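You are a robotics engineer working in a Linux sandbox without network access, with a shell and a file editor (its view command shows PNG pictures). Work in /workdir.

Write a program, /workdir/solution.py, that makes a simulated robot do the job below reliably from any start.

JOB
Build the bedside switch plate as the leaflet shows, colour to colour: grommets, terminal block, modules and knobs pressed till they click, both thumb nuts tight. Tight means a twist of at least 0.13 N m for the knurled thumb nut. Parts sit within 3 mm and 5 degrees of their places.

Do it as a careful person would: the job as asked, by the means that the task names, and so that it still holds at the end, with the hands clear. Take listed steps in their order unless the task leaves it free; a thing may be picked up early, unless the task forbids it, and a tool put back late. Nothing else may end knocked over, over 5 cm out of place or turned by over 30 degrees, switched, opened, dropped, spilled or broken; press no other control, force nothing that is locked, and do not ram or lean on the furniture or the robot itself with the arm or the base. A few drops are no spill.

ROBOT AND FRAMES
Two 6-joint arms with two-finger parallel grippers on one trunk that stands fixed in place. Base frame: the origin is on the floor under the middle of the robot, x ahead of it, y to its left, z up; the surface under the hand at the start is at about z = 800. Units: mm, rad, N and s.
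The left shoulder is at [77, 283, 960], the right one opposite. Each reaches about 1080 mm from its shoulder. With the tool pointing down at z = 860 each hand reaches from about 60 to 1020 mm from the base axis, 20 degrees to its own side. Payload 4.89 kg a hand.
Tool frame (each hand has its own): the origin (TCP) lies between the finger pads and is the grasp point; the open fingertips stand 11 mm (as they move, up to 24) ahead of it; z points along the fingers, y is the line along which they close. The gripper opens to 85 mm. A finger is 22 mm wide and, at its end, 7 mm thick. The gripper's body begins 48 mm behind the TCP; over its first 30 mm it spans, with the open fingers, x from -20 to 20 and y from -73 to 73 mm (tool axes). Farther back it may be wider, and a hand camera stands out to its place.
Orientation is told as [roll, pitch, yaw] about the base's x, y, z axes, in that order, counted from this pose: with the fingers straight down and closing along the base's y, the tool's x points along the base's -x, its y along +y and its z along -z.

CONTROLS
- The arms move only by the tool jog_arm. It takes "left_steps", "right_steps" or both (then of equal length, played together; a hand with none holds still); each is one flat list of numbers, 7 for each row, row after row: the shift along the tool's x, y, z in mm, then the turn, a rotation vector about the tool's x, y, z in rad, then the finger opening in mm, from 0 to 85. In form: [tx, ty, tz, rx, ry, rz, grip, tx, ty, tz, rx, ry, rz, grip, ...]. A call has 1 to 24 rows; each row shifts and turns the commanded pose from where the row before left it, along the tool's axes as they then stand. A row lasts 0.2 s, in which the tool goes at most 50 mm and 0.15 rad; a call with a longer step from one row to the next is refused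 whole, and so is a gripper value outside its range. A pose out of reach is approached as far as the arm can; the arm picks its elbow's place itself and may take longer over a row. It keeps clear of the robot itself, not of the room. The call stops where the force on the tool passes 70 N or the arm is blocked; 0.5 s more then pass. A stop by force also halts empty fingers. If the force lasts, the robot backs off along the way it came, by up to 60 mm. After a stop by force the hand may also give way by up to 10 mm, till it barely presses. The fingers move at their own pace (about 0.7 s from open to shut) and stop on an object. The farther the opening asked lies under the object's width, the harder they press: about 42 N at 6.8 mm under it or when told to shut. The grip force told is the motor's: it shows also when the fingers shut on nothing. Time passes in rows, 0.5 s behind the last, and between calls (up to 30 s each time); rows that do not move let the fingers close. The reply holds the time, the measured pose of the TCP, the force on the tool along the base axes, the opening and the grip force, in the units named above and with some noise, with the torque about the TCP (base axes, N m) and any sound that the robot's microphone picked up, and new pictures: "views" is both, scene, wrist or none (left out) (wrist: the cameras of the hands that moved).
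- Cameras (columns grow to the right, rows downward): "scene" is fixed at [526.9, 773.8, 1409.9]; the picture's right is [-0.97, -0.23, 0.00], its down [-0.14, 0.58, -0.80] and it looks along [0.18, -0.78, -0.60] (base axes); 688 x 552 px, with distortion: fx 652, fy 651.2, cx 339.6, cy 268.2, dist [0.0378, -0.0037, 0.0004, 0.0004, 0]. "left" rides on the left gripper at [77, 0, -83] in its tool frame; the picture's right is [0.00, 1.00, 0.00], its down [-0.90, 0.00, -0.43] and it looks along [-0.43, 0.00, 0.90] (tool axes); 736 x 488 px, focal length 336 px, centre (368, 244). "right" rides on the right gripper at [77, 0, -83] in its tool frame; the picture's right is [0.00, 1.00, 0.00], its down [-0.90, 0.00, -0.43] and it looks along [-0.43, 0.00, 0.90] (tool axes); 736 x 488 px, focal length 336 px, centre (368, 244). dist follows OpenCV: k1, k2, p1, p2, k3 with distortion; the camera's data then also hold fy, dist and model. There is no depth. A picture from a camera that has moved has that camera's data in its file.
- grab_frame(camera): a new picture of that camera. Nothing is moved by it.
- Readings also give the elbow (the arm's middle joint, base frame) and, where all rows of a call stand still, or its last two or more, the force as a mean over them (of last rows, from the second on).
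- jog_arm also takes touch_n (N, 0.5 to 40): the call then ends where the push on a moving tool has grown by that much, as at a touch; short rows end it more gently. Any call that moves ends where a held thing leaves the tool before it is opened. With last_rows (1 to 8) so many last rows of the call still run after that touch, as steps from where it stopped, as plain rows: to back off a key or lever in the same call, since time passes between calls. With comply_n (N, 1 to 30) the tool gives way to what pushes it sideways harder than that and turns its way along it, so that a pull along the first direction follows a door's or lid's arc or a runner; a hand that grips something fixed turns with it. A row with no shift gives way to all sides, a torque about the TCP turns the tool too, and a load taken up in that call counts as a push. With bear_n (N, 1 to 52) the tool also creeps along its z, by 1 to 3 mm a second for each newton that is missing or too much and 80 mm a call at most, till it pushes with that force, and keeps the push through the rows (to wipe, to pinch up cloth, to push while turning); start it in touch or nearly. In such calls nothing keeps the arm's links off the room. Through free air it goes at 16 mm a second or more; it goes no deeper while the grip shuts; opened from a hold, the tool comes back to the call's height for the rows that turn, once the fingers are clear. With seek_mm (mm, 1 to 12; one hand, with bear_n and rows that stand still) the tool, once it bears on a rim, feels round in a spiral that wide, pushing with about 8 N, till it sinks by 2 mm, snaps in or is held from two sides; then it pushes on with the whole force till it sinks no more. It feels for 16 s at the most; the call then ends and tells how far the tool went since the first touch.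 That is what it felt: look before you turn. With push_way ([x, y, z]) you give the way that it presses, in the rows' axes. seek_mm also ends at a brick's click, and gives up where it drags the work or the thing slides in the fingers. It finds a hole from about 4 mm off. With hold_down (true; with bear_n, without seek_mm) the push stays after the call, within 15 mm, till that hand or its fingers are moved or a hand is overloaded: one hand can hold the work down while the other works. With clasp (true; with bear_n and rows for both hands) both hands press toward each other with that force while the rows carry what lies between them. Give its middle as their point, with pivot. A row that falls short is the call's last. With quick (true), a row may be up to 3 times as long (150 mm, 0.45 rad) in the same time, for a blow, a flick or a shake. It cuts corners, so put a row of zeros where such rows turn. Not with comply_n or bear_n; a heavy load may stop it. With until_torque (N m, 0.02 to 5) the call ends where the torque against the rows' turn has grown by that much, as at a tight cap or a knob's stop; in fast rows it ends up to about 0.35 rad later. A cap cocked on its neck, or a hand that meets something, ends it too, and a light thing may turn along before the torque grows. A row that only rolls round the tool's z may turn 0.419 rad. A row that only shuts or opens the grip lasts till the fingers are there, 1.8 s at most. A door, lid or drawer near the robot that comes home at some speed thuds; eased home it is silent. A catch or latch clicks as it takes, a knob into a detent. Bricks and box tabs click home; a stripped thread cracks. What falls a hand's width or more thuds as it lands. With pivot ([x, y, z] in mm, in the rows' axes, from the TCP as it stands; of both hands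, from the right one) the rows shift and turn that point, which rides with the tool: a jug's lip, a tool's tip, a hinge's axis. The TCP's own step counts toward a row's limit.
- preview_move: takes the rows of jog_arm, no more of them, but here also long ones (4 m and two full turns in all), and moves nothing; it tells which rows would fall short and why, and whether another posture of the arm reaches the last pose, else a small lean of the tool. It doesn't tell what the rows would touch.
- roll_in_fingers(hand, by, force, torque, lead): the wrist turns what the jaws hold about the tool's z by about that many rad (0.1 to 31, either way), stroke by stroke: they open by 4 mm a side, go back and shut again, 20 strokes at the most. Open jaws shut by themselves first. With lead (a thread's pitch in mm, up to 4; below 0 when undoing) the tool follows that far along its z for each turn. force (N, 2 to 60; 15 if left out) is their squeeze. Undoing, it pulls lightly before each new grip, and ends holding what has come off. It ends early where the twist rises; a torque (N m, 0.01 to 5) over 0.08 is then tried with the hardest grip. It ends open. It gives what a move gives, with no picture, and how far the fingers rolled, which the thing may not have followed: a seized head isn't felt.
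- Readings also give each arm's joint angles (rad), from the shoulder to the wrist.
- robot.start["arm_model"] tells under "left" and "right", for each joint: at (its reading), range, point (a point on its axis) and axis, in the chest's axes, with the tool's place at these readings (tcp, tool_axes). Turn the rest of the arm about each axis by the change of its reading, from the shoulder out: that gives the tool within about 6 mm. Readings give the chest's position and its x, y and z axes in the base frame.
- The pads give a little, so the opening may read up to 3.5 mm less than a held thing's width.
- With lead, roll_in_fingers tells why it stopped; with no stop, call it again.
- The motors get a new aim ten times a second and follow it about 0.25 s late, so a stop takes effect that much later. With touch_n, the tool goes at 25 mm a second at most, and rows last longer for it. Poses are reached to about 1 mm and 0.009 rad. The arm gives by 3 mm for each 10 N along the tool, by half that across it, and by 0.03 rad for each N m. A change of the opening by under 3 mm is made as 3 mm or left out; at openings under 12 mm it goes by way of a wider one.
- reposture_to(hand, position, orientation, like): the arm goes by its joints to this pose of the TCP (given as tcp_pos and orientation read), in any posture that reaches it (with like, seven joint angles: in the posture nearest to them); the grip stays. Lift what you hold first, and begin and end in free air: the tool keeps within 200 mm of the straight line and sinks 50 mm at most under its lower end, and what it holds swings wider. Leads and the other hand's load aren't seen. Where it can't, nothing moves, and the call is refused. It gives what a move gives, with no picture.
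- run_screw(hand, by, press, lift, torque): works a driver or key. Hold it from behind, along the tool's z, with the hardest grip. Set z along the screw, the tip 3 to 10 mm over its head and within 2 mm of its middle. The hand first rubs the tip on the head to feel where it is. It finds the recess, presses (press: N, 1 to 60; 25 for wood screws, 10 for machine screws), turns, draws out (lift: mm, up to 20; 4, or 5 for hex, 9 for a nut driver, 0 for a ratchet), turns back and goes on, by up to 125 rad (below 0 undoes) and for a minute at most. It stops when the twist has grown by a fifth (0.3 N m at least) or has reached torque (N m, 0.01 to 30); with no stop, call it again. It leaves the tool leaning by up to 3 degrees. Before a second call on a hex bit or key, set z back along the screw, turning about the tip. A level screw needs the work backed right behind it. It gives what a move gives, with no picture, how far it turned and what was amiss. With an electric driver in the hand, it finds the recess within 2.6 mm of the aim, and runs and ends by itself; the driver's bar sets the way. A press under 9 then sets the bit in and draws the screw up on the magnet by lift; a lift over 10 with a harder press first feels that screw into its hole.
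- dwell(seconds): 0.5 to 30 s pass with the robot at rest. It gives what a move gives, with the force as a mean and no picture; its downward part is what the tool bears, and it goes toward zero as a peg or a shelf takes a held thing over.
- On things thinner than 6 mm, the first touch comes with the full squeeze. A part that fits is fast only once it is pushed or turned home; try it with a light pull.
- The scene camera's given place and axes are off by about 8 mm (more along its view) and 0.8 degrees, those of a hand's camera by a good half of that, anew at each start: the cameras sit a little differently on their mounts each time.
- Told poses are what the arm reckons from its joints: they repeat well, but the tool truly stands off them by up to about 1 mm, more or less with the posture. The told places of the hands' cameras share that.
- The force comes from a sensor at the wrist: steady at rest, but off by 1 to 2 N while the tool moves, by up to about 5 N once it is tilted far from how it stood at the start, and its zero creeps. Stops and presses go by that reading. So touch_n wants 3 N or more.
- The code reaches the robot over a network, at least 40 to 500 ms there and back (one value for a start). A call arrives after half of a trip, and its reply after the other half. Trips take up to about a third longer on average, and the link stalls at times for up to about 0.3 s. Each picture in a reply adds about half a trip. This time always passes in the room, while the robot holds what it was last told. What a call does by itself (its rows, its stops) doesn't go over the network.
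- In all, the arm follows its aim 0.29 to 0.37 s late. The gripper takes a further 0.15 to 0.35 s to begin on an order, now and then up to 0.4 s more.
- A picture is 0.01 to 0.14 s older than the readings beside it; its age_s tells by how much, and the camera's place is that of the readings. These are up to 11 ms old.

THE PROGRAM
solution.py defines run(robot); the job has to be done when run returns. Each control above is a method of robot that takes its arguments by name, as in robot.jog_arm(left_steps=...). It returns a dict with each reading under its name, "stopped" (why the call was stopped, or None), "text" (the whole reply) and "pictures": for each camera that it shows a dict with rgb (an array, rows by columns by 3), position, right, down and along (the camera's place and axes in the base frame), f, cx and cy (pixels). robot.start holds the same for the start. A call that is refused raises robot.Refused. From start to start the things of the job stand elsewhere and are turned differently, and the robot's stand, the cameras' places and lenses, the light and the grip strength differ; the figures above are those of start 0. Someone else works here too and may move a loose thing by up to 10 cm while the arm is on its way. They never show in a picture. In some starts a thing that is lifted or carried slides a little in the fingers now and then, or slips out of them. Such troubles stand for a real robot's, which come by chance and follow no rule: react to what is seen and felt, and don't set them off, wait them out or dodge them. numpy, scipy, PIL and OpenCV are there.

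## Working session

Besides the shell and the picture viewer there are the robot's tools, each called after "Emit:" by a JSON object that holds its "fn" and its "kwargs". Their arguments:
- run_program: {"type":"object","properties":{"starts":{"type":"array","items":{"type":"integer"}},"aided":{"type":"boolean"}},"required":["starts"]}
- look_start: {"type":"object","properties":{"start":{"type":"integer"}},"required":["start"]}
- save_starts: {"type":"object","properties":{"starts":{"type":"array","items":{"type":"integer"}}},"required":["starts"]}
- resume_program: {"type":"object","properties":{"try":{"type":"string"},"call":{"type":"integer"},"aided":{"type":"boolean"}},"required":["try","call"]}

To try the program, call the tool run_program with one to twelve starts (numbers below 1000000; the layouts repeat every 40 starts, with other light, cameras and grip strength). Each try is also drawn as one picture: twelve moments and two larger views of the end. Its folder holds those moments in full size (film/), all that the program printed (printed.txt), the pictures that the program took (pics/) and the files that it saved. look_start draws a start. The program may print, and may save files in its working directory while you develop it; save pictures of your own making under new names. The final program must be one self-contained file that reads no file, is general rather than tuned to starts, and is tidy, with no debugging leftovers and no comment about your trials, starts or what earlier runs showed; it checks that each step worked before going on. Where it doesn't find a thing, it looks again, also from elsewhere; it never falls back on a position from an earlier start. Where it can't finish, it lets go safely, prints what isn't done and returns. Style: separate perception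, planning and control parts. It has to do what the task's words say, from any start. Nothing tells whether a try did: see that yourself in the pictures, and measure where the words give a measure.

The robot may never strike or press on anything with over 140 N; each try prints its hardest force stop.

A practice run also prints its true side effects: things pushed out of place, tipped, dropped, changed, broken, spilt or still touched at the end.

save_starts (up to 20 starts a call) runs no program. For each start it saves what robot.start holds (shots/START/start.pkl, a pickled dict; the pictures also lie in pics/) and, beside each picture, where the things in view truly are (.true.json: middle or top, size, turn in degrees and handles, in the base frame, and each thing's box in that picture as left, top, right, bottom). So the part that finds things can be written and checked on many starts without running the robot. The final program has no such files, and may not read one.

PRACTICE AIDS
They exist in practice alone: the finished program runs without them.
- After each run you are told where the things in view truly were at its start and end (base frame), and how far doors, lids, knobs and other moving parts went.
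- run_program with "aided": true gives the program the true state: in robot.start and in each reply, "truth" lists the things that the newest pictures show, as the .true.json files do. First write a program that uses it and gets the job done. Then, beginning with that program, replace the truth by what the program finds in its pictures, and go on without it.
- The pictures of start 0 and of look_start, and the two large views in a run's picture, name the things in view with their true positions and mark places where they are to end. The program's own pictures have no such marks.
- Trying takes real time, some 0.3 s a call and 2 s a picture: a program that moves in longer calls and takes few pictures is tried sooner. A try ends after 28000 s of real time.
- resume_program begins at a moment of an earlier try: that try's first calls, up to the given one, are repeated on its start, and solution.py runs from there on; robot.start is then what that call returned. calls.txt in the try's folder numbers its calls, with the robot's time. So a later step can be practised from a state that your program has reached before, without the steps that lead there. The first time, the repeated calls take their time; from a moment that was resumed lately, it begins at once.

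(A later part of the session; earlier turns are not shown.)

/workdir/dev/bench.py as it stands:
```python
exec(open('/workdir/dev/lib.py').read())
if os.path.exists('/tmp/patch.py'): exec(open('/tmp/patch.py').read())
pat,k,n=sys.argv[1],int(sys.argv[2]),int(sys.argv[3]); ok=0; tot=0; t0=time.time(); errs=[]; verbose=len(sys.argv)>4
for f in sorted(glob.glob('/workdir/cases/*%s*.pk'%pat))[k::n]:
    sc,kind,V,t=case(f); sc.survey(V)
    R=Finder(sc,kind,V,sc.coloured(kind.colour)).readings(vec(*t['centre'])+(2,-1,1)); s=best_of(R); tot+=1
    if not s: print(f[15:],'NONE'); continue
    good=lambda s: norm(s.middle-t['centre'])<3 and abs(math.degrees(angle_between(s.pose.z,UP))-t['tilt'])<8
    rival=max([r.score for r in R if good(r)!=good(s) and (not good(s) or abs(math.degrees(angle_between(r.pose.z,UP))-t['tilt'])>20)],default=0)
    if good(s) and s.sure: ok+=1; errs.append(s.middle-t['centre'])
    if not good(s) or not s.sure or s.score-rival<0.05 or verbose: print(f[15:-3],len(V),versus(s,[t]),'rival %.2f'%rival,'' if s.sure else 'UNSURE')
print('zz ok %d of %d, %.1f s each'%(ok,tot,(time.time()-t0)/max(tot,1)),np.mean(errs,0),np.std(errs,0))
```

```bash
cd /workdir; cat src/50_control.py; cat dev/t30.py; cat dev/footer.py; cat dev/inject.py dev/frameonly.py
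```

```text
# ======================================================================================
# Control
# ======================================================================================

GIVE = 0.55     # mm by which the commanded pose leads the tool for each newton that it bears


class Trouble(Exception):
    """Something did not go as planned."""


class Arm:
    """Moves one arm and its gripper, and keeps their readings and the commanded pose (the aim)."""

    def __init__(self, robot, name):
        self.robot, self.name = robot, name
        self.mount = Mount()
        self.bias, self.clicks, self.held_width = np.zeros(3), 0, None
        self.note(robot.start)
        self.bias = robot.start["pictures"][name]["position"] - self.tool.place(CAMERA.p)
        self.note(robot.start)
        self.aim, self.opening = self.tool, min(85.0, self.width)
        self.idle = self.force[2]               # the upward force as last read in free air

    def note(self, reply):
        axes = Rotation.from_euler("xyz", reply[self.name + "_orientation"]).as_matrix() @ TOOL_DOWN
        self.tool = Pose(axes, reply[self.name + "_tcp_pos"] + self.bias)
        self.width, self.force = reply[self.name + "_gripper_width"], vec(*reply[self.name + "_wrist_force"])
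        self.clicks += "snap" in str(reply.get("heard")) or "click" in str(reply.get("heard"))
        return reply

    def play(self, rows, **options):
        """Plays rows, each a pose in the frame of the one before. Returns why they were stopped, if so."""
        steps = [float(value) for row in rows for value in (*row.p, *turn_vector(row.R), self.opening)]
        stopped = self.note(self.robot.jog_arm(**{self.name + "_steps": steps}, **options))["stopped"]
        end = functools.reduce(Pose.__matmul__, rows, self.aim)
        way = unit(end.p - self.aim.p)
        if stopped:
            end = end.shifted(way * (way @ (self.tool.p - end.p)))
        astray = norm(end.p - self.tool.p) > 2.5 or end.angle_to(self.tool) > 0.02
        self.aim = self.tool if astray else self.tool.toward(end, 1 - 0.3 * norm(way))
        if self.held_width and (self.width < self.opening + 1.5 or "left the tool" in str(stopped)):
            self.held_width = None
            raise Trouble("the part slipped from the fingers")
        if self.held_width and abs(self.width - self.held_width) > 4:
            self.held_width = self.width
            raise Trouble("the part has twisted in the fingers")
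        if stopped and not options:
            raise Trouble("the hand met something")
        return stopped

    def follow(self, poses, step=45, **options):
        """Leads the tool through the poses, step mm a row at most. Returns whether it was stopped."""
        poses = list(poses)
        while poses:
            rows, last = [], self.aim
            while poses and len(rows) < 24:
                if len(poses) > 1 and self.rows_between(last, poses[1], step) == 1:
                    if norm(np.cross(poses[0].p - last.p, unit(poses[1].p - last.p))) < 2:
                        poses.pop(0)
                count = self.rows_between(last, poses[0], step)
                pose = last.toward(poses[0], 1 / count) if count > 1 else poses.pop(0)
                rows.append(last.inverse() @ pose)
                last = pose
            if self.play(rows, **options):
                return True
        return False

    @staticmethod
    def rows_between(a, b, step):
        return max(1, math.ceil(max(norm(b.p - a.p) / step, a.angle_to(b) / 0.14)))

    def feel(self, pose, step=2.5, force=4.5):
        """Goes slowly toward a pose. Returns whether it touched something first."""
        return self.follow([pose], step, touch_n=force)

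    def settle(self, pose):
        """Feels its way to a pose near by till the readings agree with it. Returns whether it touched."""
        for _ in range(3):
            if self.feel(pose, 5, 6):
                return True
            if norm((pose.p - self.tool.p) * (1, 1, 0.5)) < 0.65 and pose.angle_to(self.tool) < 0.01:
                break
        return False

    def rise(self, height, step=20):
        self.follow([self.tool.shifted(UP * height)], step)

    def wriggle(self):
        self.play([Pose(turn(UP * angle)) for angle in (0.06, -0.12, 0.12, -0.12, 0.06)])

    def bear(self, force, shift=np.zeros(3), **options):
        """Presses straight down for a moment, or all through a level shift, and eases off again."""
        count, before = max(7, math.ceil(norm(shift) / 5)), self.force[2]
        self.play([Pose(None, shift @ self.tool.R / count)] * count,
                  bear_n=force, push_way=[float(value) for value in -self.tool.R[2]], **options)
        self.aim = self.tool.shifted(-UP * GIVE * max(0, self.force[2] - before))
        self.rise(0)

    def set_fingers(self, opening):
        self.opening, self.held_width = float(np.clip(opening, 0, 85)), None
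        self.play([Pose()])

    def take(self, width):
        """Shuts the fingers on something of this width. Returns whether they hold it."""
        self.set_fingers(width - 8)
        if -4 < self.width - width < 2.5:
            self.held_width = self.width
        return bool(self.held_width)

    def screw(self, angle, torque):
        """Turns a nut between the fingers down its thread. Returns whether it reached the torque."""
        reply = self.note(self.robot.roll_in_fingers(hand=self.name, by=angle, force=15, torque=torque, lead=1.0))
        self.aim, self.opening = self.tool, self.width
        return "torque" in str(reply["stopped"])

    def look(self):
        picture = self.robot.grab_frame(camera=self.name)["pictures"][self.name]
        return View(picture, self.mount, self.width)
exec(open('/workdir/dev/lib.py').read())
ims=[]
for run,a,b,kind in eval(sys.argv[1]):
    sc,V=run_views(run,a,b)
    sc.loose=[s for s in sc.loose if s.kind is not kind]
    T=[t for v in V for t in v.truth or [] if 'tilt' in t]
    t=[t for t in T if NAMES[kind.name] in t['name']][0]
    sc.survey(V)
    f=Finder(sc,kind,V,sc.coloured(kind.colour))
    P=f.likely_places()[:5]
    R=[s for p in P for s in f.readings(p)]
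    R.sort(key=lambda s:-s.score)
    print(run,a,'places',(P-t['centre']).round().tolist())
    for s in R[:2]: print(versus(s,T))
    s=best_of(f.readings(vec(*t['centre']))); print('at truth',s and versus(s,T))
    for v in (V+V)[:3]:
        ims.append(crop(v,t['centre'],110,300))
        rgb=v.rgb; v.rgb=cmap(v)[...,::-1]; ims.append(crop(v,t['centre'],110,300)); v.rgb=rgb
sheet(ims,6)

# ---- dev footer
import os, pickle, time as _time, traceback, sys
np.set_printoptions(suppress=True, linewidth=200, precision=1)
cv2.setNumThreads(1)
NAMES={'grommet':'grommet','terminal block':'terminal','grid frame':'grid frame','faceplate':'faceplate','thumb nut':'thumb nut','rocker switch':'rocker','red dimmer':'red dimmer module','blue dimmer':'blue dimmer module','charger':'charger','red knob':'red dimmer knob','blue knob':'blue dimmer knob'}
class D: out=None; depth=0; rob=None; truth={}; job=None; troubles=[]
def say(*a):
    D.out.write('%6.1f #%-4d'%(D.rob.time,D.rob._n-1)+'  '*D.depth+' '.join(map(str,a))+'\n'); D.out.flush()
def versus(si):
    l=[t for ts in D.truth.values() for t in ts if NAMES[si.kind.name] in t['name']]
    tilt=math.degrees(angle_between(si.pose.z,UP))
    s='%-14s %s sc %.2f e %.2f f %.2f tilt %3.0f'%(si.kind.name,si.middle.round(),si.score,si.edges,si.fill,tilt)
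    if not l: return s
    t=min(l,key=lambda t:norm(vec(*t['centre'])-si.middle)); d=si.middle-t['centre']
    bad=norm(d)>3.5 or abs(tilt-t['tilt'])>8
    return s+' (%3.0f) d %s %s'%(t['tilt'],d.round(1),'BAD' if bad else '')
def brief(x):
    if isinstance(x,Sighting): return versus(x) if x.pose.p[2]>500 else 'in box %s e %.2f f %.2f'%(brief(x.pose),x.edges,x.fill)
    if isinstance(x,Kind): return x.name
    if isinstance(x,Carry):
        t=x.sighting.pose@x.grip; s='Carry(%s %s lean %.0f w %.0f/%.0f'%(x.arm,x.kind.name,math.degrees(angle_between(t.z,-UP)),x.width,x.opening)
        if x.goal is not None: s+=' -> %s lean %.0f %s'%(x.goal.p.round(),math.degrees(angle_between((x.goal@x.grip).z,-UP)),'final' if x.final else '')
        return s+' grip %s)'%x.grip.p.round(1)
    if isinstance(x,Pose): return 'P%s r%s'%(x.p.round(1),np.degrees(turn_vector(x.R)).round(1))
    if isinstance(x,(list,tuple)): return '[%d views]'%len(x) if x and isinstance(x[0],View) else '('+', '.join(map(brief,x))+')'
    if isinstance(x,(float,np.floating)): return '%.2f'%x
    if isinstance(x,(Shape,Solids,Mount,View)) or (isinstance(x,np.ndarray) and x.size>9): return '.'
    return str(x)
class Logged:
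    def __init__(s,robot):
        s._r=robot; s.start=robot.start; s.Refused=robot.Refused; s._n=0; os.makedirs('log',exist_ok=True); s._save('start',{},robot.start); s.time=robot.start.get('time',0)
    def _save(s,name,k,r):
        q=dict(r); q['pictures']={c:{**p,'rgb':cv2.imencode('.png',np.asarray(p['rgb'],np.uint8),[cv2.IMWRITE_PNG_COMPRESSION,1])[1]} for c,p in (r.get('pictures') or {}).items()}
        pickle.dump((name,k,q),open('log/%04d.pkl'%s._n,'wb')); s._n+=1
        if r.get('pictures') and r.get('truth'):
            new={}
            for t in r['truth']:
                if 'tilt' in t: new.setdefault(t['name'],[]).append(t)
            for n,ts in new.items():
                if len(ts)==1 and ('grommet' in n or 'nut' in n): ts=ts+[t for t in D.truth.get(n,[]) if norm(vec(*t['centre'])-ts[0]['centre'])>3][:3]
                D.truth[n]=ts
    def __getattr__(s,name):
        f=getattr(s._r,name)
        def g(**k):
            try: r=f(**k)
            except s.Refused as e: say('REFUSED',name,e); raise
            s._save(name,k,r); s.time=r.get('time',s.time)
            if name!='grab_frame':
                h=k.get('hand') or ('left' if 'left_steps' in k else 'right')
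                o={a:(round(b,2) if isinstance(b,float) else b) for a,b in k.items() if 'steps' not in a and a not in('push_way','hand')}
                F=vec(*r[h+'_wrist_force'])
                say('.',h[0].upper(),len(k.get(h+'_steps',[]))//7 or name,o or '',r[h+'_tcp_pos'],'w',r[h+'_gripper_width'],'F %s'%F if norm(F)>2.5 else '',('HEARD %s'%r['heard']) if r.get('heard') else '',('| '+str(r['stopped'])[:150]) if r['stopped'] else '')
            return r
        return g
def traced(owner,name,after=None,enter=True):
    f=owner[name] if isinstance(owner,dict) else getattr(owner,name)
    def g(*a,**k):
        args=a if isinstance(owner,dict) else a[1:]
        if enter: say(name.upper(),*map(brief,args),*('%s=%s'%(x,brief(y)) for x,y in k.items()))
        D.depth+=1; t0=_time.process_time()
        try: r=f(*a,**k)
        except Trouble as e:
            D.depth-=1
            if not getattr(e,'said',0): e.said=1; say('TROUBLE in',name,':',e); D.troubles.append('%d:%s'%(len(D.job.scene.fitted) if D.job.scene else -1,e))
            raise
        except BaseException as e:
            D.depth-=1
            if not getattr(e,'said',0): e.said=1; say('ERROR',traceback.format_exc()); D.troubles.append('ERROR '+repr(e))
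            raise
        D.depth-=1
        if r is not None or not enter: say(name,'=>',brief(r),'' if enter else '(%.1fs)'%(_time.process_time()-t0))
        if after: after(r,*a,**k)
        return r
    if isinstance(owner,dict): owner[name]=g
    else: setattr(owner,name,g)
def after_update(r,scene,views,doubted=None,on_box=None):
    seen=D.__dict__.get('seen',set())
    for si in scene.loose:
        if id(si) not in seen and ('BAD' in versus(si) or len(views)>4 or (doubted and doubted.kind is si.kind)): say('   ',versus(si))
    D.seen={id(si) for si in scene.loose}; D.keep=list(scene.loose)
    if scene.missing(): say('    missing',[k.name for k in scene.missing()])
def snapshot(r,job,*a):
    kinds=[k for k,_ in LEAFLET]
    sc=job.scene
    pickle.dump(dict(box=(sc.box.R,sc.box.p),board=(sc.board.R,sc.board.p),fitted=len(sc.fitted),loose=[(kinds.index(s.kind),s.pose.R,s.pose.p) for s in sc.loose],
        mounts={n:(a.mount.error.R,a.mount.error.p,a.mount.cast) for n,a in job.arms.items()}),open('log/state%04d.pk'%(D.rob._n-1),'wb'))
def boxtruth(): return [(t['centre'],t['tilt']) for ts in D.truth.values() for t in ts if 'back box' in t['name']]
def after_line(r,job,carry,*a): say('   grip',brief(carry.grip.inverse()),'box',brief(job.scene.box),boxtruth())
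def after_fit(r,job,kind,seat):
    say('STEP',kind.name,r); snapshot(r,job)
def after_cal(r,job): say('   mount',brief(job.arm.mount.error),job.arm.mount.cast.round(3).tolist(),'box',brief(job.scene.box),[t['centre'] for ts in D.truth.values() for t in ts if 'back box' in t['name']])
for _n in 'prepare find_box sweep inspect locate pick_up let_go put_down set_aside slide enter insert see_seated press_from_above tighten secure recover'.split():
    if hasattr(Job,_n): traced(Job,_n)
traced(Job,'fit_part',after_fit); traced(Job,'line_up',after_line); traced(Job,'calibrate_camera',after_cal)
traced(Scene,'update',lambda r,*a,**k:(after_update(r,*a,**k),snapshot(r,D.job)),enter=False); traced(Planner,'plan',enter=False)
for _n in ('spot_box','calibrate','track'): traced(globals(),_n,enter=False)
def run(robot):
    D.out=open('out.txt','w'); D.rob=Logged(robot); D.job=Job(D.rob)
    if os.path.exists('/workdir/dev/hook.py'): globals()['robot']=robot; exec(open('/workdir/dev/hook.py').read(),globals())
    try: D.job.run()
    except Exception: say(traceback.format_exc()); print(traceback.format_exc()[-600:])
    say('END'); print('t %.0f calls %d'%(D.rob.time,D.rob._n),'; '.join(D.troubles)[:700])
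# fault injection: lets the held part fall at a random moment of a carry
import random as _rnd
_R=_rnd.Random(int(abs(robot.start['pictures']['left']['rgb'][::50,::50].astype(int).sum())))
class _I: left=None; count={}
_take=Arm.take
def take(self,width):
    r=_take(self,width); _I.left=None; _I.plan=r
    return r
Arm.take=take
_ins,_put=Job.insert,Job.put_down
def insert(self,carry):
    k=len(self.scene.fitted); _I.left=None
    if _I.count.get(k,0)<DROPS and _R.random()<P_FINAL:
        far=norm((self.arm.tool.p-carry.goal.p)[:2]); _I.left=('near',_R.choice([0,10,20,30,45,60,80,110]),_R.random()<0.12,carry.goal.p); _I.count[k]=_I.count.get(k,0)+1
    try: return _ins(self,carry)
    finally: _I.left=None
def put_down(self,carry):
    k=len(self.scene.fitted); _I.left=None
    if _I.count.get(k,0)<DROPS and _R.random()<P_STAGE:
        _I.left=('rows',_R.randint(2,12)); _I.count[k]=_I.count.get(k,0)+1
    try: return _put(self,carry)
    finally: _I.left=None
Job.insert,Job.put_down=insert,put_down
_play=Arm.play
def play(self,rows,**o):
    if self.held_width and _I.left:
        hit=None; pose=self.aim
        for i,row in enumerate(rows):
            pose=pose@row
            if _I.left[0]=='rows':
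                _I.left=('rows',_I.left[1]-1)
                if _I.left[1]<=0: hit=i; break
            else:
                _,d,low,goal=_I.left
                part=(pose@D.job.carry.grip.inverse()).p
                if (part[2]-goal[2]<D.job.carry.kind.entry+12 and norm((part-goal)[:2])<8) if low else norm((part-goal)[:2])<d+4: hit=i; break
        if hit is not None:
            _I.left=None; was=self.opening; w=self.held_width; rows=rows[:hit+1]
            steps=[float(v) for i,row in enumerate(rows) for v in (*row.p,*turn_vector(row.R),min(85,w+8) if i>=hit-1 else was)]
            self.note(self.robot.jog_arm(**{self.name+'_steps':steps}))
            self.aim=self.tool; self.held_width=None; self.opening=w+8; _play(self,[Pose()]); self.opening=was
            say('INJECTED DROP'); raise Trouble('injected')
    return _play(self,rows,**o)
Arm.play=play

def _run(self):
    self.prepare(); print('frame',self.fit_part(*LEAFLET[3])); self.park()
Job.run=_run
```

```bash
cd /workdir; cat src/60_job.py
```

```text
# ======================================================================================
# The job
# ======================================================================================

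PRESS, HARD_PRESS = 32, 45      # N, to make a part click
NUT_TORQUE = 0.2                # N m
ATTEMPTS = 16                   # carries and other tries for one part


class Job:
    def __init__(self, robot):
        chest = vec(*robot.start["chest position"])
        self.kinematics = {name: Kinematics(robot.start["arm_model"][name], chest) for name in ("left", "right")}
        self.arms = {name: Arm(robot, name) for name in self.kinematics}
        self.arm = self.arms["left"]
        self.refusal = robot.Refused
        self.floors = {}                        # the height of the box's floor as each arm reckons it
        self.scene = self.planner = self.carry = self.clue = None

    # ---- Moving and looking

    def travel(self, goal):
        """Takes the hand, and more gently what it holds, over everything to a pose."""
        arm, step = self.arm, 25 if self.arm.held_width else 45
        if self.planner:
            load = self.carry.grip.local(self.carry.kind.corners) if arm.held_width else np.zeros((0, 3))
            way = self.planner.route(arm.name, arm.aim, goal, (arm.width, arm.opening), load)
        else:
            way = self.kinematics[arm.name].path(Pose(arm.aim.R, (*arm.aim.p[:2], goal.p[2])), goal)
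        if norm(way[0].p - arm.aim.p) > 6:
            arm.follow(way[:1], step)
        if norm(way[-1].p - goal.p) > 6:
            arm.follow(way, step)
            way = []
        arm.follow(way + [goal], step)
        arm.idle = arm.force[2]
        if norm(arm.tool.p - goal.p) > 8:
            raise Trouble("the hand fell short of its goal")

    def park(self):
        self.travel(self.kinematics[self.arm.name].park)

    def use(self, name):
        """Makes this arm the working one; the other waits in its park."""
        if name != self.arm.name:
            self.park()
            self.arm = self.arms[name]
            if self.scene:
                self.scene.box.p[2] = self.floors.get(name, self.scene.box.p[2])

    def arm_for(self, place):
        """The working arm, unless the place is well on the other's side."""
        side = self.kinematics[self.arm.name].side
        return self.arm.name if place[1] * side > -40 else next(name for name in self.arms if name != self.arm.name)

    def look_at(self, target, distance, count, **manner):
        views = []
        for tool in self.planner.viewpoints(self.arm.name, self.arm.tool, target, distance, count, **manner):
            self.arm.opening = 85
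            self.travel(tool)
            views.append(self.arm.look())
        return views

    # ---- Getting to know the work place

    def find_box(self):
        found = []
        for name, y in (("left", 190), ("right", -190), ("left", 330), ("right", -330)):
            self.use(name)
            for x in (640, 800):
                self.travel(Pose(tool_axes(-UP, -np.sign(y) * math.pi / 2), (x, y, 1130)))
                found.append(spot_box(self.arm.look()))
            share, box = max(found, key=lambda pair: pair[0])
            if share > 0.4:
                return box
        raise Trouble("the back box was not found")

    def calibrate_camera(self):
        views = []
        for distance in (215, 250):
            views += self.look_at(self.scene.box.place(UP * 30), distance, 5, slant=0.75, apart=1.4)
            share, box = calibrate(self.arm.mount, views, self.scene.box)
            if share > 0.45:
                self.scene.box, self.scene.board, self.floors[self.arm.name] = box, Pose(box.R, box.p), box.p[2]
                return
        raise Trouble("the back box was not made out from close by")

    def sweep(self, name, rows):
        """Pictures from above of one arm's half of the table, at these distances from the box."""
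        self.use(name)
        side, views = self.kinematics[name].side, []
        columns = np.linspace(self.scene.box.p[1] + 50 * side, self.scene.box.p[1] + 340 * side - 30, 3)
        for y, order in zip(columns, (1, -1, 1)):
            for x in rows[::order]:
                target = vec(self.scene.box.p[0] + x, y, self.scene.box.p[2] + BOARD + 55)
                views += self.look_at(target, 240, 1, slant=0.25)
        return views

    def prepare(self):
        for self.arm in (self.arms["right"], self.arms["left"]):
            self.park()
        self.scene = Scene(self.find_box())
        self.planner = Planner(self.scene, self.kinematics)
        views = []
        for name in self.arms:
            self.use(name)
            self.calibrate_camera()
            views += self.sweep(name, (-90, 60))
        self.scene.board = fit(WORK_BOARD, self.scene.box, belief((2, 2, 0.2), (0.001, 0.001, 0.005)), views, self.scene.solids())
        self.scene.update(views)

    # ---- Finding parts

    def searches(self, kind):
        """Looks ever wider for a missing part, first where it was last known to be. Pauses after each look."""
        scene, clue = self.scene, self.clue
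        if clue is not None:
            self.use(self.arm_for(clue))
            target = vec(*clue[:2], scene.fixed().top(clue[None])[0] + 30)
            for distance in (210, 300):
                views = self.look_at(target, distance, 3, slant=0.5, apart=0.9)
                yield scene.update(views, on_box=kind if scene.over_box(clue, 40) else None)
        for rows in ((-70, 80), (-290, -170), (-130, 20, 130)):
            for name in sorted(self.arms, key=lambda name: name != self.arm.name):
                yield scene.update(self.sweep(name, rows))
            yield scene.update(self.look_at(scene.box.place(UP * 40), 200, 4, slant=0.4), on_box=kind)

    def inspect(self, sighting):
        """Looks at a part from close by. Returns what it then proves to be, or None if it is gone."""
        kind = sighting.kind
        for _ in range(3):
            self.clue = place = sighting.middle
            views = self.look_at(place + UP * 15, 220 if kind.long else 165, 2)
            self.scene.update(views, doubted=sighting)
            sighting = self.scene.nearest(kind, place)
            if sighting and kind.hole and norm(sighting.middle - place) < 25 and abs(sighting.pose.z[2]) < 0.9:
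                views += self.look_at(place + UP * 10, 165, 1, slant=0.95, axis=sighting.pose.z)
                self.scene.update(views, doubted=sighting)
                sighting = self.scene.nearest(kind, place)
            if not sighting or norm(sighting.middle - place) > 140:
                return None
            if norm(sighting.middle - place) < 25:
                return sighting
        return None

    def locate(self, kind, seat, least_score):
        """Finds a part of this kind and looks at it closely. Returns None if it is nowhere to be seen."""
        for _ in itertools.chain([None], self.searches(kind)):
            for _ in range(3):
                sighting = self.scene.nearest(kind, self.scene.box.place(seat) if self.clue is None else self.clue)
                if not sighting:
                    break
                carry = self.planner.plan(sighting, seat, self.arm.name)
                self.use(carry.arm if carry else self.arm_for(sighting.middle))
                sighting = self.inspect(sighting)
                if sighting and sighting.score > least_score:
                    return sighting
                if sighting:
                    self.scene.loose.remove(sighting)
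        return None

    # ---- Handling parts

    def pick_up(self, carry):
        self.use(carry.arm)
        arm, sighting, shape = self.arm, carry.sighting, carry.kind.shape
        arm.opening = carry.opening
        self.travel((sighting.pose @ carry.grip).shifted(carry.away * HOVER))
        pose, share = track(shape, sighting.pose, belief((0.7, 0.7, 0.15), (0.002, 0.002, 0.02)),
                            belief((8, 8, 0.3), (0.004, 0.004, 0.2)), [arm.look()], self.scene.fixed())
        if share < 0.17 or norm(pose.place(shape.middle) - sighting.middle) > 4:
            raise Trouble("the part is no longer where it was")
        sighting.pose = pose
        tool = pose @ carry.grip
        if arm.feel(tool.shifted(carry.away * 1.5), 5, 6):
            raise Trouble("a finger came down on something")
        if arm.settle(tool):
            arm.rise(1)
        if not arm.take(carry.width):
            arm.set_fingers(carry.opening)
            raise Trouble("the fingers missed the part")
        grip = pose.inverse() @ arm.tool
        across = carry.grip.R[:, 1]
        carry.grip = Pose(carry.grip.R, grip.p + across * (across @ (carry.grip.p - grip.p)))
        self.carry = carry
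        self.scene.loose.remove(sighting)
        if arm.feel(tool.shifted(carry.away * 8), 4, 12) or arm.force[2] < arm.idle - 3.5:
            arm.feel(tool)
            self.let_go(carry.opening)
            raise Trouble("the part is stuck")

    def let_go(self, opening):
        """Opens the fingers and lifts them clear, working them loose if the box clings to them."""
        arm = self.arm
        arm.set_fingers(opening)
        tip = arm.tool.place(UP * tip_length(opening))
        over_box = self.scene.over_box(tip, 20)
        height = max(25, self.scene.box.p[2] + (OVER_BOX if over_box else OVER_PARTS) - tip[2])
        if over_box:
            arm.rise(7)
            height -= 7
            for _ in range(6):
                if arm.force[2] < arm.idle - 3:
                    arm.wriggle()
        arm.rise(height)

    def put_down(self, carry):
        arm, tool = self.arm, carry.goal @ carry.grip
        self.travel(tool.shifted(UP * 45))
        if arm.feel(tool.shifted(UP * 9), 5):
            self.planner.taken += drum(30, (-30, 30)).at(Pose(None, carry.goal.place(carry.kind.shape.middle)))
            raise Trouble("the clearing is taken")
        arm.feel(tool.shifted(-UP * 8), 2, 4)
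        pose = self.scene.settled(carry.kind, arm.tool @ carry.grip.inverse())
        self.let_go(carry.width + 16)
        self.scene.loose.append(Sighting(carry.kind, pose, 1, 1, 1))
        self.clue = pose.p

    def set_aside(self):
        """Puts the held part down in a clearing, on whichever face is the easiest."""
        arm, carry = self.arm, self.carry
        carry.sighting = Sighting(carry.kind, arm.tool @ carry.grip.inverse())
        carry.face = carry.kind.nearest_face(carry.sighting.pose.R[2])
        for carry.goal in (goal for goals in self.planner.layings(carry) for goal in itertools.islice(goals, 1)):
            try:
                return self.put_down(carry)
            except Trouble:
                if not arm.held_width:
                    raise
        arm.feel(arm.tool.shifted(-UP * 200), 4)
        return self.let_go(carry.width + 8)

    def slide(self, sighting):
        """Draws a part that the fingers cannot take to a handier place, with a fingertip on its top."""
        plan = self.planner.slide(sighting, self.arm.name)
        if not plan:
            raise Trouble(f"the {sighting.kind.name} is out of reach")
        name, tool, shift = plan
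        self.planner.slides.append((sighting.middle, shift))
        self.use(name)
        self.arm.opening = 0
        self.travel(tool.shifted(UP * 15))
        if self.arm.feel(tool.shifted(-UP * 9)):
            self.arm.bear(6)
            self.arm.bear(6, shift)
            sighting.pose = sighting.pose.shifted(0.8 * shift)
        self.let_go(0)

    # ---- Fitting parts

    def line_up(self, carry, place):
        """Sees how the held part lies to its place, and brings it straight over it. Returns that place."""
        arm, shape = self.arm, carry.kind.shape
        view = arm.look()
        part = in_hand(shape, view.tool @ carry.grip.inverse(), view, self.scene.fixed())
        carry.grip = part.inverse() @ view.tool
        goal = self.scene.holder(carry.kind, [view], shape.solids.at(part).grown(1)) @ place
        if not self.planner.seats(carry, goal, -3):
            raise Trouble("the part has shifted too far in the fingers")
        arm.settle(goal.shifted(UP * (part.p[2] - goal.p[2])) @ carry.grip)
        return goal

    def height_over(self, goal):
        return (self.arm.tool @ self.carry.grip.inverse()).p[2] - goal.p[2]

    def enter(self, carry, goal, seek):
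        """Lowers the held part into its place, feeling round so far for it. Returns whether it went in."""
        arm, inside = self.arm, carry.kind.rest + 2.3
        below = goal.shifted(-UP * 4) @ carry.grip
        arm.feel(below)
        for options in [{}, {"seek_mm": seek}] if seek else [{}]:
            height = self.height_over(goal)
            if height > inside:
                arm.bear(10, **options)
                if inside < self.height_over(goal) < height - 2:
                    arm.feel(arm.tool.shifted(-UP * (self.height_over(goal) + 4)))
        return self.height_over(goal) < inside

    def insert(self, carry):
        """Brings the held part to its place, presses it home and lets go. Returns whether it clicked."""
        arm, kind, clicks = self.arm, carry.kind, self.arm.clicks
        place = self.scene.box.inverse() @ carry.goal
        high, low = OVER_BOX - place.p[2], kind.entry + 5
        self.travel(carry.goal.shifted(UP * high) @ carry.grip)
        goal = self.line_up(carry, place)
        if arm.feel(goal.shifted(UP * low) @ carry.grip, 5, 6):
            arm.rise(6)
        for seek in (0, 3, 4, 4):
            goal = self.line_up(carry, place)
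            if self.enter(carry, goal, seek) or arm.clicks > clicks:
                break
            arm.rise(max(5, low - self.height_over(goal)), 5)
        else:
            raise Trouble("the part did not go in")
        for force in (PRESS, HARD_PRESS) if kind.clicks else [8]:
            if arm.clicks == clicks:
                arm.bear(force)
        self.let_go(carry.width + 4)
        return kind.clicks and arm.clicks > clicks

    def see_seated(self, kind, seat):
        """Looks at a part that is in or just over its place. Returns it, in the box's frame, or None."""
        top = self.scene.box.place(seat + UP * (kind.shape.high[2] + kind.rest + 3))
        self.use(self.arm_for(top))
        return self.scene.seated(kind, seat, self.look_at(top, 200 if kind.long else 160, 2))

    def press_from_above(self, kind, pose, seat):
        """Presses on a part with the shut fingertips. Returns whether it clicked, and whether it felt home."""
        top = UP * kind.shape.high[2]
        name, tool = self.planner.approach(self.scene.box.place(pose.place(top)), 0, self.arm.name)
        if not name:
            return False, False
        self.use(name)
        arm = self.arm
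        arm.opening, clicks = 0, arm.clicks
        self.travel(tool.shifted(UP * 15))
        touched = arm.feel(tool.shifted(-UP * (pose.p[2] - seat[2] + 6)))
        if touched:
            arm.bear(HARD_PRESS if kind.clicks else 10)
        height = arm.tool.p[2] - tool.p[2] + pose.p[2] - seat[2]
        self.let_go(0)
        return arm.clicks > clicks, touched and abs(height) < 3

    def tighten(self, seat, height):
        """Runs down a nut that sits so high over its seat. Returns whether it became tight."""
        name, tool = self.planner.approach(self.scene.box.place(seat + UP * NUT.sunk), 29, self.arm.name)
        if not name:
            raise Trouble("the nut is out of reach")
        if name != self.arm.name:
            self.use(name)
            name, tool = self.planner.approach(self.scene.box.place(seat + UP * NUT.sunk), 29, name)
        arm = self.arm
        arm.opening = 30
        self.travel(tool.shifted(UP * 15))
        if arm.feel(tool.shifted(UP * max(height, 0))):
            raise Trouble("a finger came down on the nut")
        tight = False
        for _ in range(4):
            arm.settle(Pose(tool.R, (*tool.p[:2], max(arm.tool.p[2], tool.p[2]))))
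            tight = arm.screw(31, NUT_TORQUE)
            if tight:
                break
            arm.follow(self.kinematics[name].path(arm.tool, Pose(tool.R, arm.tool.p)))
        self.let_go(30)
        return tight

    def secure(self, kind, seat):
        """Checks a part that was let go over its place, and makes it fast. Returns whether it is."""
        fast = not kind.clicks and kind is not NUT
        for _ in range(3):
            sighting = self.see_seated(kind, seat)
            if not sighting:
                return False
            pose, height = sighting.pose, sighting.pose.p[2] - seat[2]
            if fast and height < 2 and pose.z[2] > 0.997:
                return True
            if kind is NUT:
                fast = self.tighten(seat, height)
            else:
                clicked, fast = self.press_from_above(kind, pose, seat)
                if clicked:
                    return True
        self.scene.loose.append(Sighting(kind, self.scene.box @ pose, 1, 1, 1))
        return False

    def recover(self):
        """After a trouble: gets the hand empty and clear, and notes where to look."""
        arm = self.arm
        self.clue = self.clue if self.carry is None else arm.tool.place(UP * 20)
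        try:
            if arm.held_width:
                self.set_aside()
            else:
                self.let_go(max(arm.opening, self.carry.width + 4 if self.carry else 0))
        except (Trouble, self.refusal):
            self.clue = arm.tool.place(UP * 20)

    def fit_part(self, kind, seat):
        """One step of the leaflet. Returns whether it is done."""
        self.clue, over_place, lost = None, False, False
        for _ in range(ATTEMPTS):
            self.carry = None
            try:
                if over_place and self.secure(kind, seat):
                    return True
                over_place = False
                sighting = self.locate(kind, seat, 0 if lost else 0.66)
                if not sighting and lost:
                    break
                if not sighting:
                    over_place = lost = True
                    continue
                carry = self.planner.plan(sighting, seat, self.arm.name)
                if not carry:
                    self.slide(sighting)
                    continue
                self.planner.failed.append(sighting.pose @ carry.grip)
                self.pick_up(carry)
                self.planner.failed.pop()
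                if not carry.final:
                    self.put_down(carry)
                elif self.insert(carry):
                    return True
                else:
                    self.clue, over_place = self.scene.box.place(seat), True
            except (Trouble, self.refusal):
                if self.carry and not self.arm.held_width:
                    over_place = norm((self.arm.tool.p - self.scene.box.place(seat))[:2]) < 30
                self.recover()
        return False

    def withdraw(self):
        """Leaves the hand empty and clear of the work."""
        try:
            if self.arm.held_width:
                self.recover()
            self.park()
        except (Trouble, self.refusal) as trouble:
            print("The hand is not back in its park:", trouble)

    def run(self):
        done = 0
        try:
            self.prepare()
            while done < len(LEAFLET) and self.fit_part(*LEAFLET[done]):
                done += 1
                self.scene.fitted = LEAFLET[:done]
        except Exception as error:
            print("Stopped:", error)
        self.withdraw()
        left = [kind.name for kind, _ in LEAFLET[done:]]
        print("Not done: " + ", ".join(left) if left else "The switch plate is built.")


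def run(robot):
    Job(robot).run()
```

```bash
cd /workdir; export OMP_NUM_THREADS=1; time python3 dev/t30.py "[('030_start62',103,108,FRAME),('030_start62',109,114,FRAME),('030_start71',95,98,FRAME),('030_start71',99,105,FRAME),('030_start71',229,235,FRAME)]"; cat dev/lib.py; cat dev/perch.py; cat dev/bench.sh
```

```text
030_start62 103 places [[220.0, 219.0, -21.0]]
grid frame     sc 0.48 e 0.21 f 0.91 tilt  32 ( 34) d [194.  255.8  -7.2] BAD
grid frame     sc 0.47 e 0.21 f 0.89 tilt  32 ( 34) d [193.1 255.5  -6.6] BAD
at truth None
030_start62 109 places [[221.0, 258.0, -21.0], [-37.0, 288.0, -9.0]]
grid frame     sc 0.18 e 0.15 f 0.71 tilt  51 ( 34) d [190.9 234.2   5. ] BAD
grid frame     sc 0.15 e 0.12 f 0.45 tilt   0 ( 34) d [191.5 240.3 -12.3] BAD
at truth None
030_start71 95 places [[59.0, -32.0, -5.0], [79.0, -173.0, -17.0]]
grid frame     sc 0.23 e 0.16 f 0.49 tilt  91 ( 25) d [ 12.3 -54.5 -12.3] BAD
grid frame     sc 0.22 e 0.13 f 0.62 tilt  90 ( 25) d [ 132.3 -189.3   -2.1] BAD
at truth grid frame     sc 1.11 e 0.77 f 0.56 tilt  25 ( 25) d [-0.9  1.   0.3] 
030_start71 99 places [[17.0, 46.0, -5.0], [8.0, -56.0, -5.0]]
at truth grid frame     sc 1.05 e 0.73 f 0.50 tilt  24 ( 25) d [-1.1  0.9  0.1] 
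030_start71 229 places [[3.0, -54.0, 0.0], [3.0, 54.0, 0.0], [-480.0, 331.0, -12.0]]
grid frame     sc 0.75 e 0.61 f 0.42 tilt  26 (  3) d [-524.7  292.9   12.7] BAD
grid frame     sc 0.71 e 0.58 f 0.41 tilt 154 (  3) d [-525.   292.3   14.6] BAD
at truth grid frame     sc 1.24 e 0.80 f 0.54 tilt   3 (  3) d [-1.1  0.8  0.1] 
import glob,pickle,json,time,sys,os
for _f in sorted(glob.glob('/workdir/src/*.py')): exec(compile(open(_f).read(),_f,'exec'))
np.set_printoptions(suppress=True,linewidth=200,precision=2)
cv2.setNumThreads(1)
def load(run):
    run=glob.glob(f'/workdir/runs/{run}*')[0]
    return [pickle.load(open(f,'rb')) for f in sorted(glob.glob(run+'/log/*.pkl'))]
def decoded(p): return p if p['rgb'].ndim==3 else {**p,'rgb':cv2.imdecode(p['rgb'],1)}
def tool_of(r,h): return Pose(Rotation.from_euler('xyz',r[h+'_orientation']).as_matrix()@TOOL_DOWN,r[h+'_tcp_pos'])
def views_of(L,h,mount):
    out=[];last=None
    for i,(n,k,r) in enumerate(L):
        if h+'_tcp_pos' in r: last=r
        p=(r.get('pictures') or {}).get(h)
        if p is not None:
            v=View(decoded(p),mount,last[h+'_gripper_width']); v.i=i; v.truth=r.get('truth'); out.append(v)
    return out
def overlay(view,items,others=None,sc=3,pad=15,crop=True):
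    pts=[]
    for shape,pose in items:
        t=Trace(view,shape,pose,others or Solids())
        if len(t.points): pts.append((t.pixels,t.support()))
    if not pts: return np.zeros((10,10,3),np.uint8)
    P=np.vstack([p for p,_ in pts]); S=np.hstack([s for _,s in pts])
    a=np.maximum(P.min(0)-pad,0).astype(int); b=np.minimum(P.max(0)+pad,view.size).astype(int)
    if not crop: a=np.array([0,0]); b=view.size.astype(int)
    if sc>20: sc=sc/max(b-a)
    im=cv2.resize(view.rgb[a[1]:b[1],a[0]:b[0],::-1].copy(),None,fx=sc,fy=sc,interpolation=cv2.INTER_CUBIC)
    for p,s in zip(P,S): cv2.circle(im,tuple(np.round(((p-a)*sc-0.5)*16).astype(int)),14,(0,255,0) if s>.5 else (255,0,255),-1,cv2.LINE_AA,4)
    return im
def sheet(ims,cols,out='/workdir/pics/m.png',labels=None):
    h=max(i.shape[0] for i in ims); w=max(i.shape[1] for i in ims)
    ims=[np.pad(i,((0,h-i.shape[0]),(0,w-i.shape[1]),(0,0))) for i in ims]
    for i,l in zip(ims,labels or []): cv2.putText(i,l,(2,11),0,0.4,(0,255,255),1)
    while len(ims)%cols: ims.append(np.zeros_like(ims[0]))
    cv2.imwrite(out,np.vstack([np.hstack(ims[i:i+cols]) for i in range(0,len(ims),cols)]))
def truths(L):
    T={}
    for n,k,r in L:
        for t in r.get('truth') or []: T[(t['name'],tuple(np.round(np.array(t.get('centre',[0,0,0]))/8)))]=t
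    return list(T.values())
def calib(V,m,g):
    res=[]
    for dz in (-9,0,9):
        p=g; m.error=Pose(None,(0,0,dz))
        for se in (22,6): p=fit(BACK_BOX,g,belief((10,10,1),(.003,.003,.02)),V,Solids(),reaches=(4,4,3,2),search=se,mount=m,start=p)
        res.append((support(BACK_BOX,p,V,Solids()),p,m.error))
    sc,p,m.error=max(res,key=lambda r:r[0])
    P=p.place([(x,y,BOARD) for x in range(-115,135,8) for y in range(-345,345,8)]); m.cast=np.zeros(2)
    m.cast=np.median(np.vstack([v.read(v.shades(),v.project(P[v.shows(P,BACK_BOX.solids.grown(12).at(p))])[None])[0] for v in V]),0)[1:]
    return p
def cmap(v):
    C={'red':(0,0,255),'blue':(255,0,0),'green':(0,255,0),'brass':(0,200,255),'black':(255,0,255),'white':(255,255,255)}
    return np.clip(v.rgb[...,::-1]*.25+sum(v.colours[k][...,None]/255.*np.array(c) for k,c in C.items()),0,255).astype(np.uint8)
NAMES={'grommet':'grommet','terminal block':'terminal','grid frame':'grid frame','faceplate':'faceplate','thumb nut':'thumb nut','rocker switch':'rocker','red dimmer':'red dimmer module','blue dimmer':'blue dimmer module','charger':'charger','red knob':'red dimmer knob','blue knob':'blue dimmer knob'}
def versus(si,T):
    l=[t for t in T if NAMES[si.kind.name] in t['name']]
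    tilt=math.degrees(angle_between(si.pose.z,UP))
    s='%-14s sc %.2f e %.2f f %.2f tilt %3.0f'%(si.kind.name,si.score,si.edges,si.fill,tilt)
    if not l: return s+' no truth'
    t=min(l,key=lambda t:norm(vec(*t['centre'])-si.middle)); d=si.middle-t['centre']
    bad=norm(d)>3.5 or abs(tilt-t['tilt'])>8
    return s+' (%3.0f) d %s %s'%(t['tilt'],d.round(1),'BAD' if bad else '')
KINDS=[k for k,_ in LEAFLET]
def scene_of(st):
    sc=Scene(Pose(*st['box'])); sc.board=Pose(*st['board']); sc.fitted=LEAFLET[:st['fitted']]
    sc.loose=[Sighting(KINDS[i],Pose(R,p),1,1,1) for i,R,p in st['loose']]
    M={}
    for h,(R,p,cast,*_) in st['mounts'].items(): M[h]=Mount(); M[h].error=Pose(R,p); M[h].cast=cast
    return sc,M
def case(f):
    c=pickle.load(open(f,'rb')); sc,M=scene_of(c['state']); kind=[k for k in KINDS if k.name==c['kind']][0]
    V=[View(decoded(p),M[h],w) for h,p,w in c['pics']]; t=c['truth']
    s=sc.nearest(kind,vec(*t['centre']))
    if s and norm(s.middle-t['centre'])<25: sc.loose.remove(s)
    return sc,kind,V,t
def crop(v,p,half=22,size=150,gamma=1.0):
    c=v.project(vec(*p)); r=half*v.focal/norm(vec(*p)-v.camera.p); k=size/(2*r)
    im=cv2.warpAffine(v.rgb[...,::-1].copy(),np.array([[k,0,size/2-k*(c[0]-.5)-.5],[0,k,size/2-k*(c[1]-.5)-.5]]),(size,size),flags=cv2.INTER_CUBIC)
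    return (255*(im/255.)**gamma).astype(np.uint8)
def run_views(run,a,b):
    d=sorted(glob.glob(f'/workdir/runs/{run}*'))[0]
    st=[f for f in sorted(glob.glob(d+'/log/state*.pk')) if int(f[-7:-3])<=b][-1]
    sc,M=scene_of(pickle.load(open(st,'rb'))); V=[]; w={}
    for i in range(max(a-6,0),b+1):
        name,k,r=pickle.load(open(d+'/log/%04d.pkl'%i,'rb'))
        for h in ('left','right'):
            if h+'_gripper_width' in r: w[h]=r[h+'_gripper_width']
        if i>=a and name=='grab_frame':
            h=k['camera']; v=View(decoded(r['pictures'][h]),M[h],w[h]); v.i=i; v.truth=r.get('truth'); V.append(v)
    return sc,V
exec(open('/workdir/dev/lib.py').read())
CASES=[('024_start43',188,192,FRAME),('023_start62',157,159,FRAME),('024_start47',577,582,PLATE),('024_start52',608,610,PLATE),('024_start52',612,617,PLATE),
('024_start45',665,670,PLATE),('024_start45',672,674,PLATE)]+[('028_start%d'%s,n-6,n-1,FRAME) for s,n in ((42,84),(43,84),(62,86),(45,83),(47,86),(52,94))]
st=pickle.load(open('/workdir/shots/0/start.pkl','rb'))
K={h:Kinematics(st['arm_model'][h],vec(*st['chest position'])) for h in ('left','right')}
ims=[];labs=[]
sel=[int(a) for a in sys.argv[1:]] or range(len(CASES))
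for i in sel:
    run,a,b,kind=CASES[i]
    sc,V=run_views(run,a,b)
    k=[k for k,_ in LEAFLET].index(kind); seat=LEAFLET[k][1]
    if run<'028': sc.fitted=LEAFLET[:k]
    sc.loose=[s for s in sc.loose if s.kind is not kind]
    T=[t for v in V for t in v.truth or [] if 'tilt' in t]
    t0=time.time(); sc.update(V,on_box=kind); s=sc.nearest(kind,sc.box.p)
    print(i,run,a,len(V),'%.1fs'%(time.time()-t0),versus(s,T) if s else None,end=' ',flush=True)
    if s:
        t0=time.time(); c=Planner(sc,K).plan(s,seat,'left')
        print('| plan %.1fs'%(time.time()-t0),c and (c.arm,c.final,round(math.degrees(angle_between((s.pose@c.grip).z,-UP))),c.width,c.opening,c.grip.p.round(1)))
        ims.append(overlay(V[0],[(kind.shape,s.pose)],sc=300)); labs.append('%d'%i)
    else: print()
if ims: sheet(ims,5,labels=labs)
cd /workdir; python3 dev/bench.py "$1" 0 2 $2 > /tmp/a.txt 2>&1 & python3 dev/bench.py "$1" 1 2 $2 > /tmp/b.txt 2>&1; wait; cat /tmp/a.txt /tmp/b.txt | sort | sed -E 's/ +/ /g'
real	0m12.575s
user	0m12.494s
sys	0m0.068s
```

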